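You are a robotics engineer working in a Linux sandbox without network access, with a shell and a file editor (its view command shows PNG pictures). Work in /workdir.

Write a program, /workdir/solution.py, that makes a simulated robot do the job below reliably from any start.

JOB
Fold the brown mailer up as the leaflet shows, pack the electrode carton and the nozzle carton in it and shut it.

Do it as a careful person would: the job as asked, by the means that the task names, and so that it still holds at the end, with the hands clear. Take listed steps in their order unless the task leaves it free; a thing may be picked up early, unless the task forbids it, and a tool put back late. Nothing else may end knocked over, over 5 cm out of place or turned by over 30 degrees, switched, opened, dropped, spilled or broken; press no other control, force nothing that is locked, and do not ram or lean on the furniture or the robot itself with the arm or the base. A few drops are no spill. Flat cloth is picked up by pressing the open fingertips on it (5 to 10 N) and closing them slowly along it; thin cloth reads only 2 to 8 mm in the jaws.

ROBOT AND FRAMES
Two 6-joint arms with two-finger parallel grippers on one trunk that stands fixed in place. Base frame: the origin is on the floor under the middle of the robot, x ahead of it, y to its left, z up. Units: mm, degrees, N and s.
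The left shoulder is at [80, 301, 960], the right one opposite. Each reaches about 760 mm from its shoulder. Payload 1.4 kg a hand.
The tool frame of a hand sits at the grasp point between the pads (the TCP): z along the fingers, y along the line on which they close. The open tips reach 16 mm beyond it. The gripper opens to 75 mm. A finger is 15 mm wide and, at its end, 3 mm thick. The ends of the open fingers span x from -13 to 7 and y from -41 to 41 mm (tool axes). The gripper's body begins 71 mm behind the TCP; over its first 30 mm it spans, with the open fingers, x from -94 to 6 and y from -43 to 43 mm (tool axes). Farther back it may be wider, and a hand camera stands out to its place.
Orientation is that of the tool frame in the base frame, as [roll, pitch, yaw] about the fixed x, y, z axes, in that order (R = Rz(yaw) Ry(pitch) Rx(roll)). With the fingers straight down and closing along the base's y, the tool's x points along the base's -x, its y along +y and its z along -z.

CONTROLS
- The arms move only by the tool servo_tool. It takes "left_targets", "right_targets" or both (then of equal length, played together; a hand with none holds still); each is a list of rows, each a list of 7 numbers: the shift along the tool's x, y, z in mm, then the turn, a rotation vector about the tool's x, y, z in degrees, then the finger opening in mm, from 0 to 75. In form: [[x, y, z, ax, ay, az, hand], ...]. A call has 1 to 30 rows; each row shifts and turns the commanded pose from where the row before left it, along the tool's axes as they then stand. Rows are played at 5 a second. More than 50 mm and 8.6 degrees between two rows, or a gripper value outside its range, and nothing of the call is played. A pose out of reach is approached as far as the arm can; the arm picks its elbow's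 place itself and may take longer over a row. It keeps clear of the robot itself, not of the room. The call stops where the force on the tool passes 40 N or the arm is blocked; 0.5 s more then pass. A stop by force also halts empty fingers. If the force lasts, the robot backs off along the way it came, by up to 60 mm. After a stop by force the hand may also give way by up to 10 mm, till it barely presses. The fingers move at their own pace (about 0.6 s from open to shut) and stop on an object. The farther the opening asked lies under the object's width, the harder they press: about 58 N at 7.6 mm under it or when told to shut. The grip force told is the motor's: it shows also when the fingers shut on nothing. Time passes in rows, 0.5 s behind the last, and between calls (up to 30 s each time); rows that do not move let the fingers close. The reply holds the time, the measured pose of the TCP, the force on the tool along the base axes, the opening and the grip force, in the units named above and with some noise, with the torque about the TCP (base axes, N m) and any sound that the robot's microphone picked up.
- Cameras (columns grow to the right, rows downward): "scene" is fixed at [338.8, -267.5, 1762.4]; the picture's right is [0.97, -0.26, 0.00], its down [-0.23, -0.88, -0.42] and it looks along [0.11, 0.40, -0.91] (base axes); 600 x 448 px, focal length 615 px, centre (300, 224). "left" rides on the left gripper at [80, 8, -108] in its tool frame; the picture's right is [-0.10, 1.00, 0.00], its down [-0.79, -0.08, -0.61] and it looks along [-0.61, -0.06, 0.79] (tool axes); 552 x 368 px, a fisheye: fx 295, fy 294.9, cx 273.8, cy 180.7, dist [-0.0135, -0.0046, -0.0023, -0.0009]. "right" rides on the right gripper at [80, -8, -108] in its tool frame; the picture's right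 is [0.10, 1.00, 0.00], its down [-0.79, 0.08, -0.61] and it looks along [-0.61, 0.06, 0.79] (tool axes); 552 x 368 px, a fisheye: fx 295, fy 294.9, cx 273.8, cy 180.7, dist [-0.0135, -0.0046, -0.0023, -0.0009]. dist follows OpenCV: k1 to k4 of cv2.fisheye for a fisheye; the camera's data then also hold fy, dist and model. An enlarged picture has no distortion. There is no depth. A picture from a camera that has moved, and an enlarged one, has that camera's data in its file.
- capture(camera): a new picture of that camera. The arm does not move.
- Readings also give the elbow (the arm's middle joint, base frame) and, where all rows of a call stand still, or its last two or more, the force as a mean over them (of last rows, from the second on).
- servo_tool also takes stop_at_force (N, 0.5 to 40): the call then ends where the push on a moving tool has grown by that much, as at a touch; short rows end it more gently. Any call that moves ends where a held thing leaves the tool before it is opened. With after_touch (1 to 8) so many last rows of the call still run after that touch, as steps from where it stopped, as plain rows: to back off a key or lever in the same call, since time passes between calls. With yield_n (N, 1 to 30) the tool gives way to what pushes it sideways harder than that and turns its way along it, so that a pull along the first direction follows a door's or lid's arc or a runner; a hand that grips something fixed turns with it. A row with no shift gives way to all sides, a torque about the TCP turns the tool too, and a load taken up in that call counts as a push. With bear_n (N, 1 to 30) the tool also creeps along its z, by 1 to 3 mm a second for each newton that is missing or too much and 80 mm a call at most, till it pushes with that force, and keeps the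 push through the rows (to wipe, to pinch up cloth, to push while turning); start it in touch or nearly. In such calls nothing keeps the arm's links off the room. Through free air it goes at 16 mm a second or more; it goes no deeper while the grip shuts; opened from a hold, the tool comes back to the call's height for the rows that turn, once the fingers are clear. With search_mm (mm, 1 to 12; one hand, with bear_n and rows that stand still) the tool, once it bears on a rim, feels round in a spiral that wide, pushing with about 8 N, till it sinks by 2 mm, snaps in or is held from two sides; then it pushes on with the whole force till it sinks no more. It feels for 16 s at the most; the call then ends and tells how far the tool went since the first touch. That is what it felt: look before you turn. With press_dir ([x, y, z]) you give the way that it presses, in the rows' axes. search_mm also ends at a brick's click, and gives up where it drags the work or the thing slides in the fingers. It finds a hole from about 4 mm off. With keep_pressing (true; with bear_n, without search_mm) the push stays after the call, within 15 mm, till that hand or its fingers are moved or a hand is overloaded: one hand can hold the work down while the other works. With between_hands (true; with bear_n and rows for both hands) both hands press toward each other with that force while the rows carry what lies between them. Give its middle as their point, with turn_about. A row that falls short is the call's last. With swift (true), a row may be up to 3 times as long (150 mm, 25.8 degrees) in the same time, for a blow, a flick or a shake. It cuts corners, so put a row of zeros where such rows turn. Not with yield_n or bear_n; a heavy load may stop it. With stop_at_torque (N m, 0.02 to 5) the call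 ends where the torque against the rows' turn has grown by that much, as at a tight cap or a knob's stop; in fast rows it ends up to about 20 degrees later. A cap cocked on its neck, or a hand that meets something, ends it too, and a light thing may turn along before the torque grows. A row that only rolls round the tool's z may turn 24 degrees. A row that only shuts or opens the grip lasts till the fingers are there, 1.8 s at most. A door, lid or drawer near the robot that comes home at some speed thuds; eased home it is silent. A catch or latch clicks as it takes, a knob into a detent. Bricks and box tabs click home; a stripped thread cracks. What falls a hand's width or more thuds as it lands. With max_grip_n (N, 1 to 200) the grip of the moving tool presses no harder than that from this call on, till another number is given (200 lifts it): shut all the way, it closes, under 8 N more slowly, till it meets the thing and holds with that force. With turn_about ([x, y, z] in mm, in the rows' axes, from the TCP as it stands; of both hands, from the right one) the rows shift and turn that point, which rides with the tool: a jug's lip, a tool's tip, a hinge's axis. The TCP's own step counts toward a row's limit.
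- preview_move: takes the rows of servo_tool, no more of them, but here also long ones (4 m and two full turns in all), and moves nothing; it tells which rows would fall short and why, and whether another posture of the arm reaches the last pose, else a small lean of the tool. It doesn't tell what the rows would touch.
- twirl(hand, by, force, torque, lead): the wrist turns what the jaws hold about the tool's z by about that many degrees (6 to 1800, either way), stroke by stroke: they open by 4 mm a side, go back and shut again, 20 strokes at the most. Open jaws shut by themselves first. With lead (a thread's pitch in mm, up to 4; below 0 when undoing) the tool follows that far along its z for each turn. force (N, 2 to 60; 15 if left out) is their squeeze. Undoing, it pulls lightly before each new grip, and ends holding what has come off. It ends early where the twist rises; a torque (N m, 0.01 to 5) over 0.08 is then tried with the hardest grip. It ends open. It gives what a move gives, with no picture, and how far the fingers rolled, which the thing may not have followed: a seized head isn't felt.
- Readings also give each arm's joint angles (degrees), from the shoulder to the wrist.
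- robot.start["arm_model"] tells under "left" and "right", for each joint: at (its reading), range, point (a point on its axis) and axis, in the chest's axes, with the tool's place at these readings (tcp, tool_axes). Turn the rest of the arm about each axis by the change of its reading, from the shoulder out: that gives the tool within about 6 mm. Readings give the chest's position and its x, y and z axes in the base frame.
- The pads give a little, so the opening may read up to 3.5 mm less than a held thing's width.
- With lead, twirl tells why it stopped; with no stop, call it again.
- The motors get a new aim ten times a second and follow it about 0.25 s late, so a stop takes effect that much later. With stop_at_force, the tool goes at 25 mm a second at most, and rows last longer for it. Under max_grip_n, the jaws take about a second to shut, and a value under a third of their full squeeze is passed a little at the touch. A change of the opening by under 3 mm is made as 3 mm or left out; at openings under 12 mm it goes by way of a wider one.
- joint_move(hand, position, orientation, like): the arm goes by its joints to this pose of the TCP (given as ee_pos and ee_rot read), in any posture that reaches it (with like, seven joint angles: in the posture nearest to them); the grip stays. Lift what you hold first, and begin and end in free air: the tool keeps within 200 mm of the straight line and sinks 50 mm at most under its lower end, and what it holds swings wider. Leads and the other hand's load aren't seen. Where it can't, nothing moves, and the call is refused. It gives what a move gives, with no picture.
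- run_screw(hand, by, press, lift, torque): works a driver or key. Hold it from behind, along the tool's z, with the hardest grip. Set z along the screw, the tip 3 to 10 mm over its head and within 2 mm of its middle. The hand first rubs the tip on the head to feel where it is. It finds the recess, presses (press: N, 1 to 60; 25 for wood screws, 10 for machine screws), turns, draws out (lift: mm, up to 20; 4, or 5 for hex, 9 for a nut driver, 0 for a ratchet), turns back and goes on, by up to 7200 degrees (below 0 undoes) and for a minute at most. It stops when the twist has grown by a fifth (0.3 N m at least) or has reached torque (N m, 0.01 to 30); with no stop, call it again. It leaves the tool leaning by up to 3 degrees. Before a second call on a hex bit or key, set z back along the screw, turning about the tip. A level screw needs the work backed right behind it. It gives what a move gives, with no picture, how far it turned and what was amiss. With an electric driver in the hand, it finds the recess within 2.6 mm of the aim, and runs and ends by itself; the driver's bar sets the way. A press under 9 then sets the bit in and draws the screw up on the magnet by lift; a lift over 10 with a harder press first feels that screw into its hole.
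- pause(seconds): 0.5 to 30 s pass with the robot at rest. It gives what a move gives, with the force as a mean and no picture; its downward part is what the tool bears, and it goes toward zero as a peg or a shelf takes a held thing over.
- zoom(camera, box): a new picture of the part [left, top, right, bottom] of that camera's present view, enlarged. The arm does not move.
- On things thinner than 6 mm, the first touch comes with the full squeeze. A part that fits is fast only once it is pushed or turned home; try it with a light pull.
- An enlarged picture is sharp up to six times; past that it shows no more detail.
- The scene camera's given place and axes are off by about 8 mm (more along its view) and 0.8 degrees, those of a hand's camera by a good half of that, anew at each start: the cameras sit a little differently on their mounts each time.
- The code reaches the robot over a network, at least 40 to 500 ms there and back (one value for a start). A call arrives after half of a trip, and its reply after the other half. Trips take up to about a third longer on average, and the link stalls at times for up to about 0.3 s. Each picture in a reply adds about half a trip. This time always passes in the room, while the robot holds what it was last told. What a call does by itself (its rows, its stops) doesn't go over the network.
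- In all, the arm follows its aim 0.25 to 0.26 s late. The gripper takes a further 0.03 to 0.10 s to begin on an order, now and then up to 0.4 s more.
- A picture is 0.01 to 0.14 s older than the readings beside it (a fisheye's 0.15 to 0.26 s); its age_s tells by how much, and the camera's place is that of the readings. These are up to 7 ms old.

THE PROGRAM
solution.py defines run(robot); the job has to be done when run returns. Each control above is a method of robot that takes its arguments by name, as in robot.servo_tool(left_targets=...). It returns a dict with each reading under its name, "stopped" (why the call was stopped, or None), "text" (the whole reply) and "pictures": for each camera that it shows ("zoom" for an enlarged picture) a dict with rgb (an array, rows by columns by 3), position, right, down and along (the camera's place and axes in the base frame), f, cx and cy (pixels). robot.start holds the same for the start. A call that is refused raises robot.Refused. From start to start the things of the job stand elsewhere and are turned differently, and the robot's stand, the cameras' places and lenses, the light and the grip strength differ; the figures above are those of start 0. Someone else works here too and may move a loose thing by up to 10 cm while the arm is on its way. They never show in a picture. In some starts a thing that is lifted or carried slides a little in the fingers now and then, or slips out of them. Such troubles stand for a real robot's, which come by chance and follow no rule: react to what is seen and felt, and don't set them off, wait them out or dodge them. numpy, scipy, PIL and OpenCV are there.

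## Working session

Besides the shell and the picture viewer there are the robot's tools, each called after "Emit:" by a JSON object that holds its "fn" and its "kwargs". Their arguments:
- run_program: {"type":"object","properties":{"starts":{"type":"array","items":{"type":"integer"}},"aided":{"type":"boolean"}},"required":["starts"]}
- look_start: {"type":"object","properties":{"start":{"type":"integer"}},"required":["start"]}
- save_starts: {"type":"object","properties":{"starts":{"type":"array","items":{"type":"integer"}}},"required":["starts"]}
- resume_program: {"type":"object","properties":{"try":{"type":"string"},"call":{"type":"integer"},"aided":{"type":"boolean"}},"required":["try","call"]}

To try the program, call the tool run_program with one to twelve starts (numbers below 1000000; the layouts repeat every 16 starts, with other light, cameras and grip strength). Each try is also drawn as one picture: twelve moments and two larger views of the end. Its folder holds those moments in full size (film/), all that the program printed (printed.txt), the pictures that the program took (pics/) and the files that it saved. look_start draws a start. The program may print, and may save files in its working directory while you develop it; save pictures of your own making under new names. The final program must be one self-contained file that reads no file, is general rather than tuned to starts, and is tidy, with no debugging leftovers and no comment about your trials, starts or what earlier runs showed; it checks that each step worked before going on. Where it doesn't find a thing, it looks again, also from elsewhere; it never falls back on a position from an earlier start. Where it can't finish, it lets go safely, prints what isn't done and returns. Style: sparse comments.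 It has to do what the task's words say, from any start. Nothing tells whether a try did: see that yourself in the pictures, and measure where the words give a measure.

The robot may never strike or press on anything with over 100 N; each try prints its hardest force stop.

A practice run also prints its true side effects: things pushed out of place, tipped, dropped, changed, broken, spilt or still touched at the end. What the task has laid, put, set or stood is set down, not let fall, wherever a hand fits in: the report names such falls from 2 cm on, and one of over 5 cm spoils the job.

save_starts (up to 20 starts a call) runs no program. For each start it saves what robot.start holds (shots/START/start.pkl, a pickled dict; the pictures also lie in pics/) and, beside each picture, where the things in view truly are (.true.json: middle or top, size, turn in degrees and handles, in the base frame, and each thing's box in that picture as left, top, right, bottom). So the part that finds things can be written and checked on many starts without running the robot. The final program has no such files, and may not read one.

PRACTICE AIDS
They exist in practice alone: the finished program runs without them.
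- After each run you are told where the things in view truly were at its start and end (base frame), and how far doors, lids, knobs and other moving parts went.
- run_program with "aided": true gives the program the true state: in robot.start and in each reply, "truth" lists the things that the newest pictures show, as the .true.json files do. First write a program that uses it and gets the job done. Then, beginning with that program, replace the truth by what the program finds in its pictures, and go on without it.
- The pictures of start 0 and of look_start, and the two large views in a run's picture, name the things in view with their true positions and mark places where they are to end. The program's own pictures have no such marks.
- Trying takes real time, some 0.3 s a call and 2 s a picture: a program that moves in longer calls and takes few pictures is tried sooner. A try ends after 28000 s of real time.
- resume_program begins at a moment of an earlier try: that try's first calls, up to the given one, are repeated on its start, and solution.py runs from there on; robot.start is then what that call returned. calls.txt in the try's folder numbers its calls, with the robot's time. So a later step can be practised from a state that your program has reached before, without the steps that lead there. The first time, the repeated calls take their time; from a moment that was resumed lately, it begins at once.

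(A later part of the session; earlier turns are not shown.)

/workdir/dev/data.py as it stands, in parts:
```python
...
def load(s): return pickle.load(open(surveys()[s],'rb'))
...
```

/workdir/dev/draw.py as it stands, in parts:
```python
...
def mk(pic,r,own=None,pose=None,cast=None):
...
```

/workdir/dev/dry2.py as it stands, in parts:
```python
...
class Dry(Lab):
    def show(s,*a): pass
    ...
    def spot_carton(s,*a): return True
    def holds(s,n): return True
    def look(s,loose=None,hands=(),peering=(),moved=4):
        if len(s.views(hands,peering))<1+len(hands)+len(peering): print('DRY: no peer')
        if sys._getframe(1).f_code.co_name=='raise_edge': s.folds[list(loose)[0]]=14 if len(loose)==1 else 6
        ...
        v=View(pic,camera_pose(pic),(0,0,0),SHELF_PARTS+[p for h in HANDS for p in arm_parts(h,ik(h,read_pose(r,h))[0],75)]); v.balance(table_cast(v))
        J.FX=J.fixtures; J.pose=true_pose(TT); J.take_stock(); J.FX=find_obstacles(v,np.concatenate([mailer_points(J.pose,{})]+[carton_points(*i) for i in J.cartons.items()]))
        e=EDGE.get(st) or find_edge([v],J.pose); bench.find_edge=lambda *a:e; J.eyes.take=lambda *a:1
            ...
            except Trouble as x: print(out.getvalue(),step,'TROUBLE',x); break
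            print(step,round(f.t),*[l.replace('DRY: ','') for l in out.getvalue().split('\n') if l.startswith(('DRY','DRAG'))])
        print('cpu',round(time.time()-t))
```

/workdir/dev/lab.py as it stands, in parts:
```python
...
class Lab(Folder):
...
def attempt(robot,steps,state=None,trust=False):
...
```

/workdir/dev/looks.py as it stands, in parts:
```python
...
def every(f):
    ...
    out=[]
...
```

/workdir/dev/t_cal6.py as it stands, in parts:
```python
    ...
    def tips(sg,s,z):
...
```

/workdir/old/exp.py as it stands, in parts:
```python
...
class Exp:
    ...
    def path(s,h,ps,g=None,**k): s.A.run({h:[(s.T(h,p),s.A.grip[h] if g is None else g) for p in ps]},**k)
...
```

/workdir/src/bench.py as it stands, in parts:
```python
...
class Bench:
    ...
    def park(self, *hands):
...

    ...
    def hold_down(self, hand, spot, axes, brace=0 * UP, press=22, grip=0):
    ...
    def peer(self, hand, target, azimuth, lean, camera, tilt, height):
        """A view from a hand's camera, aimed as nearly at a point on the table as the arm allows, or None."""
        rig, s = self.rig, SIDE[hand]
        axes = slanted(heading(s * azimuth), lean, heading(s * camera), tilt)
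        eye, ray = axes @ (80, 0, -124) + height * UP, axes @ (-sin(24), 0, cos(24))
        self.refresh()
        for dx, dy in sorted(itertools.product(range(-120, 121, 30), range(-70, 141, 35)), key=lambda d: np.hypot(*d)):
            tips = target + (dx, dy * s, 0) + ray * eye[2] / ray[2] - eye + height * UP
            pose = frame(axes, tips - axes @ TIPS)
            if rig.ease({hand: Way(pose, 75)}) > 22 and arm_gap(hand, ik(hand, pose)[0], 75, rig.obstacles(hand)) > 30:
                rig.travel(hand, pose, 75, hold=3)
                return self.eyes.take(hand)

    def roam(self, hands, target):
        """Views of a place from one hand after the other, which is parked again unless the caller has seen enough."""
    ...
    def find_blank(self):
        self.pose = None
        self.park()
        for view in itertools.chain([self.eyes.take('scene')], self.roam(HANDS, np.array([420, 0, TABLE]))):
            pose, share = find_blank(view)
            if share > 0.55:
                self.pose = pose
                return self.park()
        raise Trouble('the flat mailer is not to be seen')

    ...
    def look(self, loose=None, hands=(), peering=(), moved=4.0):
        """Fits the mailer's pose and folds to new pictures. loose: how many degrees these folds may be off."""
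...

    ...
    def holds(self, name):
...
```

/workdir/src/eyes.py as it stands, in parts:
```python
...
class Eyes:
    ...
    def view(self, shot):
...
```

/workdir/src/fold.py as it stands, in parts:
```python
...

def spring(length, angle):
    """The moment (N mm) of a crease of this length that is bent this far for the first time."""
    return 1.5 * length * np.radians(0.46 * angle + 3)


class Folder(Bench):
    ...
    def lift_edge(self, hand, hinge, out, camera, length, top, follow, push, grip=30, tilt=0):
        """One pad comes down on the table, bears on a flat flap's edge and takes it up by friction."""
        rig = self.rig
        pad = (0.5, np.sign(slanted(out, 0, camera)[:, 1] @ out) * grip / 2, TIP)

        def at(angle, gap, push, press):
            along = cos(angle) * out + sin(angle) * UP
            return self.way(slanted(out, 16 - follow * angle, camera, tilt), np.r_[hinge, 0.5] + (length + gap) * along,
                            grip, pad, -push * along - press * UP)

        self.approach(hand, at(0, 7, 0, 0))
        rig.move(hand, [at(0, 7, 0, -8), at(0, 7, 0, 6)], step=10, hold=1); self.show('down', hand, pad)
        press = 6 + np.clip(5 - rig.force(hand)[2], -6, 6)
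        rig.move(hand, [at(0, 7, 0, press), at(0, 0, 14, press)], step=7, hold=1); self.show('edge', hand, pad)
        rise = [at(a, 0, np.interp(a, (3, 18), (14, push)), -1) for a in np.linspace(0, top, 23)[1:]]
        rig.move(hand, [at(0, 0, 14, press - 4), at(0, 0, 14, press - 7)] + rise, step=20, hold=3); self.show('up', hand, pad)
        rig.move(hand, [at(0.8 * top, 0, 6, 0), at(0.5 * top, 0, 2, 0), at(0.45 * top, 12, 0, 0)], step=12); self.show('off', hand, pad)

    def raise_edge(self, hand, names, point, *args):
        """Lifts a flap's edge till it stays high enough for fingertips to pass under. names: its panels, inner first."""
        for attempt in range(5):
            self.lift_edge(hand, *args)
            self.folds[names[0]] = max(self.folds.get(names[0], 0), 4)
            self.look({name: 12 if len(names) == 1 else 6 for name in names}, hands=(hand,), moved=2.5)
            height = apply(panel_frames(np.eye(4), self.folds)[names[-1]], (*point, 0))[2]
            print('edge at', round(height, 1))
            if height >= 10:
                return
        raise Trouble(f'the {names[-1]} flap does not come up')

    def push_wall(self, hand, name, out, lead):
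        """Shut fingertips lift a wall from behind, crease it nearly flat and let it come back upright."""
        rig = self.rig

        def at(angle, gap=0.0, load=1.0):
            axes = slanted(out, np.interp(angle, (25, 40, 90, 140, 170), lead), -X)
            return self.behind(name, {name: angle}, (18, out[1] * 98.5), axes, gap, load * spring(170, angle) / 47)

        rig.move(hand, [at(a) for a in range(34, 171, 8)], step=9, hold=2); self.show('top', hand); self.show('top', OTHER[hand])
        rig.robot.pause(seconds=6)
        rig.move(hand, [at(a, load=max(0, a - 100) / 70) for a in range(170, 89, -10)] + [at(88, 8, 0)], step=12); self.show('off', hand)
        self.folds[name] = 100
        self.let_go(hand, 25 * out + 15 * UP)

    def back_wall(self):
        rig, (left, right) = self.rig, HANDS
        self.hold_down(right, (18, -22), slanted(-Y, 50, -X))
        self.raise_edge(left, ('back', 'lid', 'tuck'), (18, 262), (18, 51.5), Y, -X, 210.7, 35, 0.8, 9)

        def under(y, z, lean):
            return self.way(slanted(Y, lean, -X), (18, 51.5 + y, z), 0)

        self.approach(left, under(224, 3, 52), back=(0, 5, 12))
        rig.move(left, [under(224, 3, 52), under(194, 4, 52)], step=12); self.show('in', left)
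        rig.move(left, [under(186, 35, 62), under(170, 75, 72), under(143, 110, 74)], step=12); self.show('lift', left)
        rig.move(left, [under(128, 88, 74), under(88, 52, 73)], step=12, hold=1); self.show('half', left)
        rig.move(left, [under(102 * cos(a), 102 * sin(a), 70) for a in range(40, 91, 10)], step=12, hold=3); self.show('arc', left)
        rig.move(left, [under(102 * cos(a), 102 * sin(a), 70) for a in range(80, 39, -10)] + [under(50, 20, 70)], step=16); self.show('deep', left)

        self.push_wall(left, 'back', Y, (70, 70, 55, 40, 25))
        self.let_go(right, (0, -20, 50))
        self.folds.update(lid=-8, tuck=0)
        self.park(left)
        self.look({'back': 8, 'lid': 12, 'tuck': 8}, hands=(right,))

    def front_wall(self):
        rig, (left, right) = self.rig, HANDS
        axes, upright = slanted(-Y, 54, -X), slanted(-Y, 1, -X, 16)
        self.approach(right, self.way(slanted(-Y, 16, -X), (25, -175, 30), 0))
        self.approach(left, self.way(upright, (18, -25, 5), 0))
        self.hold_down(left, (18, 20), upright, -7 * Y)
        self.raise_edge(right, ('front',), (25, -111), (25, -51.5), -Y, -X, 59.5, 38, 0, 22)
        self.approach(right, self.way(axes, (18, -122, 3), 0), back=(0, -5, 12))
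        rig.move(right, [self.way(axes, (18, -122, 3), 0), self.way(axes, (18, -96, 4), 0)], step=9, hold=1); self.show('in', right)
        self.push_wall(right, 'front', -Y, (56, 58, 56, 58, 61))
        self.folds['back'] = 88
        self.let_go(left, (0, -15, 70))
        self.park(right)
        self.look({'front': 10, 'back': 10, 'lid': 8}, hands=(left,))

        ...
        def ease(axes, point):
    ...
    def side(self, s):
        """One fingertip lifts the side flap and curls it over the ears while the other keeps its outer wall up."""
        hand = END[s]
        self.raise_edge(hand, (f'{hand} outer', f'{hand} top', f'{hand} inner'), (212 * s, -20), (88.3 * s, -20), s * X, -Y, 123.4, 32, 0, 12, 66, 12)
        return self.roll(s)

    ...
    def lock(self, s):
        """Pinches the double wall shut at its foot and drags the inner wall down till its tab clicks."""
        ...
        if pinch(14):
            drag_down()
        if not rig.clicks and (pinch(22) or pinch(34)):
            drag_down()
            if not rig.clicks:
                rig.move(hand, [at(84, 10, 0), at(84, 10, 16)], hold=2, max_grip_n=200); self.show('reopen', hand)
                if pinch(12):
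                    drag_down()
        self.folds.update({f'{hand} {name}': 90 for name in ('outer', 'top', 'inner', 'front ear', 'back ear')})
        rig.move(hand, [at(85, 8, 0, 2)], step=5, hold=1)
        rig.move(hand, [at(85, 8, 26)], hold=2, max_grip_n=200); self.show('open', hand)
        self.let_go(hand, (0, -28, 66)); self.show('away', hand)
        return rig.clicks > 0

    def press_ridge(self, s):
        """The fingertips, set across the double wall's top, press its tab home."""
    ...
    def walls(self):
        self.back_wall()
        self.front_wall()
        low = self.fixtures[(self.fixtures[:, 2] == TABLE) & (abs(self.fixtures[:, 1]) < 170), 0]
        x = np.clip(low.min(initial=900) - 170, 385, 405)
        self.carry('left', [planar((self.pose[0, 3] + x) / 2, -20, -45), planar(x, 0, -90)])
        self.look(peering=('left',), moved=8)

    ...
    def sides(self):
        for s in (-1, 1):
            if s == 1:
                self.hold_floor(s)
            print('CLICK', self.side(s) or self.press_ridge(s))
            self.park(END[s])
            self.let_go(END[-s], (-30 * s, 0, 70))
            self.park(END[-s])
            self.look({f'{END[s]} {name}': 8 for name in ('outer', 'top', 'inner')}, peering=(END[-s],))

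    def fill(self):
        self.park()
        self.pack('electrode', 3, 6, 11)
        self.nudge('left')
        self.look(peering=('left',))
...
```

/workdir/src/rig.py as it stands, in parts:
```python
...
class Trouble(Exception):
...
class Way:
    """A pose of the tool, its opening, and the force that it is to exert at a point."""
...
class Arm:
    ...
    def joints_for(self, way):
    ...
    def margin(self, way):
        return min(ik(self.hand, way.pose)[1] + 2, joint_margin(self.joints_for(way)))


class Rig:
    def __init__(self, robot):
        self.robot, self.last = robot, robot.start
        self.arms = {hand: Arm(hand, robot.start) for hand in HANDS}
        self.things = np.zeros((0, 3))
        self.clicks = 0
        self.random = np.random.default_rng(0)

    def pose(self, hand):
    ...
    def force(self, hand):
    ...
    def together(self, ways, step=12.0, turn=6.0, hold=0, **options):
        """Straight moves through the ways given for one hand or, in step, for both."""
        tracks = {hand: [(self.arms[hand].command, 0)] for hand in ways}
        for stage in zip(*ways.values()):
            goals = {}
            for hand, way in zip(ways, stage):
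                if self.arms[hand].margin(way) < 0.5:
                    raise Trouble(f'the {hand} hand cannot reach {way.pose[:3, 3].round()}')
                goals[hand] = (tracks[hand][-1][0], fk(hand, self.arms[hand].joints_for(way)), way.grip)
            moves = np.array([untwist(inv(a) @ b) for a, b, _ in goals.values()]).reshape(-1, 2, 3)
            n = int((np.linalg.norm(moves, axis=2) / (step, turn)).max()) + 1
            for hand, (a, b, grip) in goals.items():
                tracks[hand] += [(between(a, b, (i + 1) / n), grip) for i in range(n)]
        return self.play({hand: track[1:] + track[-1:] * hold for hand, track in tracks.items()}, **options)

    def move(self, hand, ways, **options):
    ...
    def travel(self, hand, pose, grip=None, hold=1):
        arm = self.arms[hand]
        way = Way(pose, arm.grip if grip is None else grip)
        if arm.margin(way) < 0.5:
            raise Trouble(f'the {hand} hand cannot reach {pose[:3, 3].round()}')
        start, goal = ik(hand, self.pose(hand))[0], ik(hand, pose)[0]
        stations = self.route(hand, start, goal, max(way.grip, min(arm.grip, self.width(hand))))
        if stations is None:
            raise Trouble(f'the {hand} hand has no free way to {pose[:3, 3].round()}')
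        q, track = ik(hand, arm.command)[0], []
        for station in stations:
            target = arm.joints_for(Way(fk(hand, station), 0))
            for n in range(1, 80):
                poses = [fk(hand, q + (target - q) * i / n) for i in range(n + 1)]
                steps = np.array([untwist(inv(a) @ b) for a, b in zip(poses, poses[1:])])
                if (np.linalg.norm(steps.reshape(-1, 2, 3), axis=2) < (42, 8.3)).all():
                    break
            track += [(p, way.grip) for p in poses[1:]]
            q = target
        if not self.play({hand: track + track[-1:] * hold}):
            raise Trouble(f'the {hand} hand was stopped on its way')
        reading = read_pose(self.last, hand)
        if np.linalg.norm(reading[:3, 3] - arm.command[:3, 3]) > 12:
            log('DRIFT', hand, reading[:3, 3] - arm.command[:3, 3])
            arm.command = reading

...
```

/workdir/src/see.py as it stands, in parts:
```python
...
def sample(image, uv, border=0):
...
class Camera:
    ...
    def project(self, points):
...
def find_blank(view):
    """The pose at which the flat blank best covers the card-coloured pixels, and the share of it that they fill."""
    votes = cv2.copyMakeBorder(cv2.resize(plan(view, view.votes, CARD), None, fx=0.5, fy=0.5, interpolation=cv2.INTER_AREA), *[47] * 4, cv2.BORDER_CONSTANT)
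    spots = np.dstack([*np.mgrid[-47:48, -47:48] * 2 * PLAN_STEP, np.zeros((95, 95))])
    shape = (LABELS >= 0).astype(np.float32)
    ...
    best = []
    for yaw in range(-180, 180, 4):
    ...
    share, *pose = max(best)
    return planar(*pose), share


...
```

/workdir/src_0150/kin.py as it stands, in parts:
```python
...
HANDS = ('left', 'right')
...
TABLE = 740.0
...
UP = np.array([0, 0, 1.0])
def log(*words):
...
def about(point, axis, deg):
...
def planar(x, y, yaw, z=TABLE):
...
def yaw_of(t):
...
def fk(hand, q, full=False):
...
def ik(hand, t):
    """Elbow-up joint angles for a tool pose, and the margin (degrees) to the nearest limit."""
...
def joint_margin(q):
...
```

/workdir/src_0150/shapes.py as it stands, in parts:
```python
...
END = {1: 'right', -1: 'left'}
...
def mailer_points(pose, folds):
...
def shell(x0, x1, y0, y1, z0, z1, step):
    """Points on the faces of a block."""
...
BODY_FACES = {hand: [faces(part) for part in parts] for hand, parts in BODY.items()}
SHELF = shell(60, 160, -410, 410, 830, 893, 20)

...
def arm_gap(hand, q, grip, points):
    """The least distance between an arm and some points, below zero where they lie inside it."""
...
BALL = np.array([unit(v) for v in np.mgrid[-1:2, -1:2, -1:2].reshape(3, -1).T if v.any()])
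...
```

View /workdir/v/m.png

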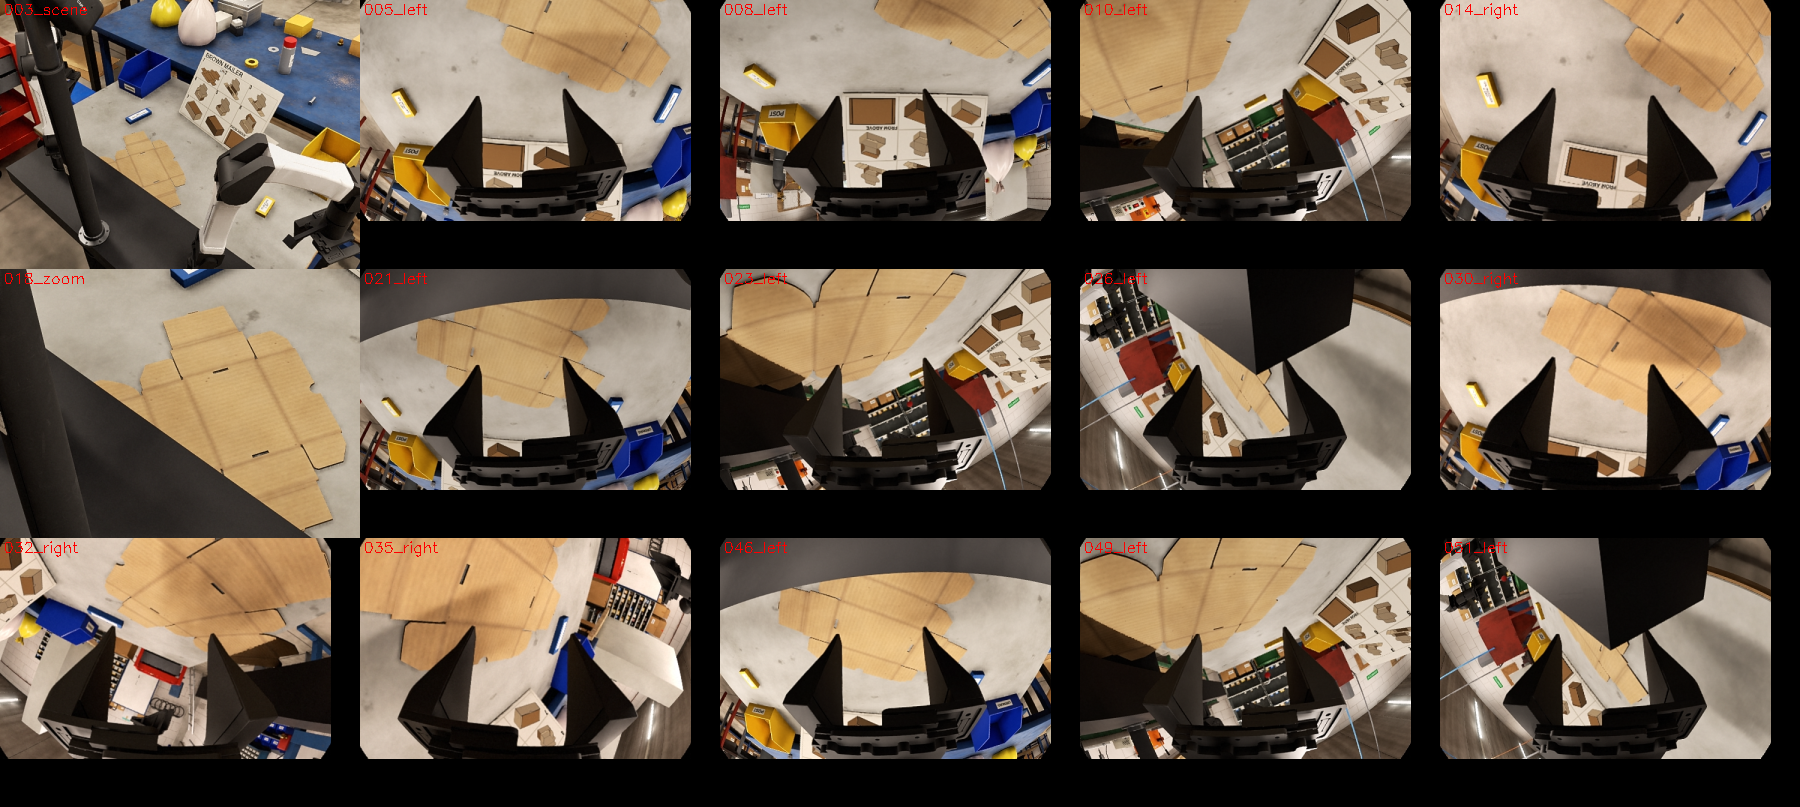

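```bash
cd /workdir; python3 - <<'E'
s=open('src/shapes.py').read()
s=s.replace("SHELF = shell(60, 160, -410, 410, 830, 893, 20)","SHELF = np.r_[shell(60, 160, -410, 410, 830, 893, 20), shell(-140, 40, -200, 200, 893, 1300, 60)]")
s=s.replace("SHELF = np.r_[shell(60, 160, -410, 410, 830, 893, 20), shell(-140, 40, -200, 200, 893, 1300, 60)]","SHELF = np.r_[shell(60, 160, -410, 410, 830, 893, 20), shell(-60, 20, -120, 120, 893, 1300, 60)]")
open('src/shapes.py','w').write(s)

s=open('src/rig.py').read()
s=s.replace("""        return min(ik(self.hand, way.pose)[1] + 2, joint_margin(self.joints_for(way)))
""","""        return min(ik(self.hand, way.pose)[1] + 2, joint_margin(self.joints_for(way)))

    def in_reach(self, way):
        \"\"\"The way, turned a little about its point if the joints' limits call for that.\"\"\"
        for k in range(8):
            if self.margin(way) > 1:
                if k: log('TURNED', self.hand, 1.5 * k)
                return way
            way = max((Way(about(way.at, axis, 1.5) @ way.pose, way.grip, way.force, way.at) for axis in BALL), key=self.margin)
        raise Trouble(f'the {self.hand} hand cannot reach {way.at.round()}')
""")
s=s.replace("""                if self.arms[hand].margin(way) < 0.5:
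                    raise Trouble(f'the {hand} hand cannot reach {way.pose[:3, 3].round()}')
                goals[hand] = (tracks[hand][-1][0], fk(hand, self.arms[hand].joints_for(way)), way.grip)
""","""                arm = self.arms[hand]
                goals[hand] = (tracks[hand][-1][0], fk(hand, arm.joints_for(arm.in_reach(way))), way.grip)
""")
s=s.replace("""        way = Way(pose, arm.grip if grip is None else grip)
        if arm.margin(way) < 0.5:
            raise Trouble(f'the {hand} hand cannot reach {pose[:3, 3].round()}')
        start, goal = ik(hand, self.pose(hand))[0], ik(hand, pose)[0]
""","""        way = arm.in_reach(Way(pose, arm.grip if grip is None else grip))
        start, goal = ik(hand, self.pose(hand))[0], ik(hand, way.pose)[0]
""")
open('src/rig.py','w').write(s)

s=open('src/bench.py').read()
s=s.replace("""            tips = target + (dx, dy * s, 0) + ray * eye[2] / ray[2] - eye + height * UP
""","""            tips = np.maximum(target, (300, -900, 0)) + (dx, dy * s, 0) + ray * eye[2] / ray[2] - eye + height * UP
""")
s=s.replace("if rig.ease({hand: Way(pose, 75)}) > 22 and arm_gap(","if tips[0] > 190 and rig.ease({hand: Way(pose, 75)}) > 22 and arm_gap(")
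s=s.replace("""            pose, share = find_blank(view)
            if share > 0.55:""","""            pose, share, seen = find_blank(view)
            if share > max(0.35, 0.7 * seen):""")
s=s.replace("self.roam(HANDS, np.array([420, 0, TABLE]))","self.roam(HANDS, np.array([370, 0, TABLE]))")
open('src/bench.py','w').write(s)

s=open('src/see.py').read()
s=s.replace('''"""The pose at which the flat blank best covers the card-coloured pixels, and the share of it that they fill."""''','''"""The pose at which the flat blank best covers the card-coloured pixels, the share of it that they fill, and the share in sight."""''')
s=s.replace("""    return planar(*pose), share
""","""    return planar(*pose), share, sample(view.open, view.project(mailer_points(planar(*pose), {}))[:, None]).mean()
""")
open('src/see.py','w').write(s)

s=open('src/fold.py').read()
old=s[s.index("        press = 6 + np.clip(5 - rig.force"):s.index("    def raise_edge")]
new='''        press = 6 + np.clip(8 - rig.force(hand)[2], -5, 6)
        rig.move(hand, [at(0, 7, 0, press), at(0, 0, 13, press)], step=7, hold=1); self.show('edge', hand, pad)
        rise = [at(a, 0, np.interp(a, (0, 8), (12, push)), 0) for a in np.linspace(0, top, 19)[1:]]
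        rig.move(hand, [at(0, 0, 12, press - 5)] + rise, step=20, hold=3); self.show('up', hand, pad)
        rig.move(hand, [at(0.8 * top, 0, 6, 0), at(0.5 * top, 0, 2, 0), at(0.45 * top, 12, 0, 0)], step=12); self.show('off', hand, pad)

'''
s=s.replace(old,new)
s=s.replace("Y, -X, 210.7, 35, 0.8, 9)","Y, -X, 210.7, 35, 0.8, 8)").replace("-Y, -X, 59.5, 38, 0, 22)","-Y, -X, 59.5, 48, 0, 12)").replace("123.4, 32, 0, 12, 66, 12)","123.4, 34, 0, 10, 66, 12)")
s=s.replace("""        self.folds[name] = 100
""","""        self.folds.update({name: 95, f'left {name} ear': -41, f'right {name} ear': -41})
""")
s=s.replace("self.folds.update(lid=-8, tuck=0)","self.folds.update(lid=-2, tuck=0)").replace("self.look({'back': 8, 'lid': 12, 'tuck': 8}, hands=(right,))","self.look({'back': 8, 'left back ear': 10, 'right back ear': 10}, hands=(right,))")
s=s.replace("        self.folds['back'] = 88\n","").replace("""        self.hold_down(left, (18, 20), upright, -7 * Y)
""","""        self.hold_down(left, (18, 20), upright, -5 * Y)
        self.folds['back'] = 85
""")
s=s.replace("self.look({'front': 10, 'back': 10, 'lid': 8}, hands=(left,))","self.look({'front': 8, 'left front ear': 10, 'right front ear': 10}, hands=(left,))")
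s=s.replace("""            print('CLICK', self.side(s) or self.press_ridge(s))
""","""            clicked = self.side(s)
""")
s=s.replace("""('outer', 'top', 'inner')}, peering=(END[-s],))
""","""('outer', 'top', 'inner')}, peering=(END[-s],))
            if not clicked:
                self.park(END[-s])
                print('CLICK', self.press_ridge(s))
                self.park(END[s])
""")
s=s.replace("""self.folds.update({f'{hand} {name}': 90 for name in ('outer', 'top', 'inner', 'front ear', 'back ear')})""","""self.folds.update({f'{hand} {name}': angle for name, angle in LOCKED.items()}, front=89, back=89)""")
s=s.replace("""

def spring(""","""
LOCKED = {'outer': 90, 'top': 82, 'inner': 98, 'front ear': 90, 'back ear': 90}


def spring(""",1)
s=s.replace("np.clip(low.min(initial=900) - 170, 385, 405)","getattr(self, 'X0', 0) or np.clip(low.min(initial=900) - 170, 385, 395)")
open('src/fold.py','w').write(s)
s=open('dev/dry2.py').read()
s=s.replace("J.FX=J.fixtures;","J.X0=float(os.environ.get('X0',0)); J.FX=J.fixtures;").replace("l.startswith(('DRY','DRAG'))","l.startswith(('DRY','TURN'))")
s=s.replace("    def holds(s,n): return True\n","    def holds(s,n): return True\n    def lock(s,k): Lab.lock(s,k); return True\n")
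open('dev/dry2.py','w').write(s)
E
for x in 365 380; do (X0=$x python3 dev/dry2.py prepare,walls,ears,sides,fill,shut 1 > /tmp/d$x.txt &) ; done; sleep 45; for x in 400 415; do X0=$x python3 dev/dry2.py prepare,walls,ears,sides,fill,shut 1 > /tmp/d$x.txt & done; wait; tail -n 7 /tmp/d365.txt /tmp/d380.txt /tmp/d400.txt /tmp/d415.txt | cut -c1-420
cat > /tmp/a.py <<'E'
import sys; sys.path.insert(0,'/workdir/dev')
from looks import *
from draw import mk
import json
def pic(f):
    p=json.load(open(f[:-3]+'json')); p['rgb']=cv2.imread(f)[...,::-1].copy(); return p
S=list(every('runs/067_start40/states.pkl')); v=mk(pic('runs/067_start40/pics/003_scene.png'),S[2]['last']); p,a,b=find_blank(v); print(p[:2,3],yaw_of(p),a,b)
from data import load
for st in range(16,28):
    D=load(st); v=mk(D['scene']['pictures']['scene'],D['parked']); p,a,b=find_blank(v); print(st,round(a,2),round(float(b),2),end='; ')
E
python3 /tmp/a.py
```

```text
==> /tmp/d365.txt <==
prepare 133
walls 263
ears 349 approach {'shelf': 10} ear {'shelf': 8} approach {'shelf': 10} ear {'shelf': 8}
sides 486 lock {'other': 0} <genexpr> {'other': 8} <genexpr> {'other': 12} <genexpr> {'other': 12} lock {'other': 0} <genexpr> {'other': 8} <genexpr> {'other': 12} <genexpr> {'other': 12}
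fill 558
shut 721 bend_tuck {'other': 9}
cpu 27

==> /tmp/d380.txt <==
prepare 133
walls 263
ears 349
sides 486 lock {'other': 3} <genexpr> {'other': 11} lock {'other': 3} <genexpr> {'other': 11}
fill 557
shut 721 bend_tuck {'other': 9}
cpu 26

==> /tmp/d400.txt <==
prepare 133
walls 263
ears 349
sides 489 lock {'other': 6} lock {'other': 6}
fill 560
shut 723 bend_tuck {'other': 9}
cpu 26

==> /tmp/d415.txt <==
prepare 133
walls 263
ears 349
sides 489 lock {'other': 7} lock {'other': 7}
fill 560
shut 724 bend_tuck {'other': 9}
cpu 26
[313.5 139.5] 64.0 0.5460488703584184 0.50080264
16 1.05 1.0; 17 0.73 0.68; 18 1.08 1.0; 19 1.08 1.0; 20 1.03 1.0; 21 1.07 0.98; 22 1.06 1.0; 23 1.07 1.0; 24 0.84 0.8; 25 1.08 1.0; 26 1.07 1.0; 27 1.01 1.0; 
```

```bash
cd /workdir; cat > solution.py <<'E'
import sys; sys.path.insert(0,'/workdir/dev')
from lab import *
def run(robot):
    attempt(robot,'prepare,walls,ears,sides,fill,shut')
E
```

```text
(no output)
```

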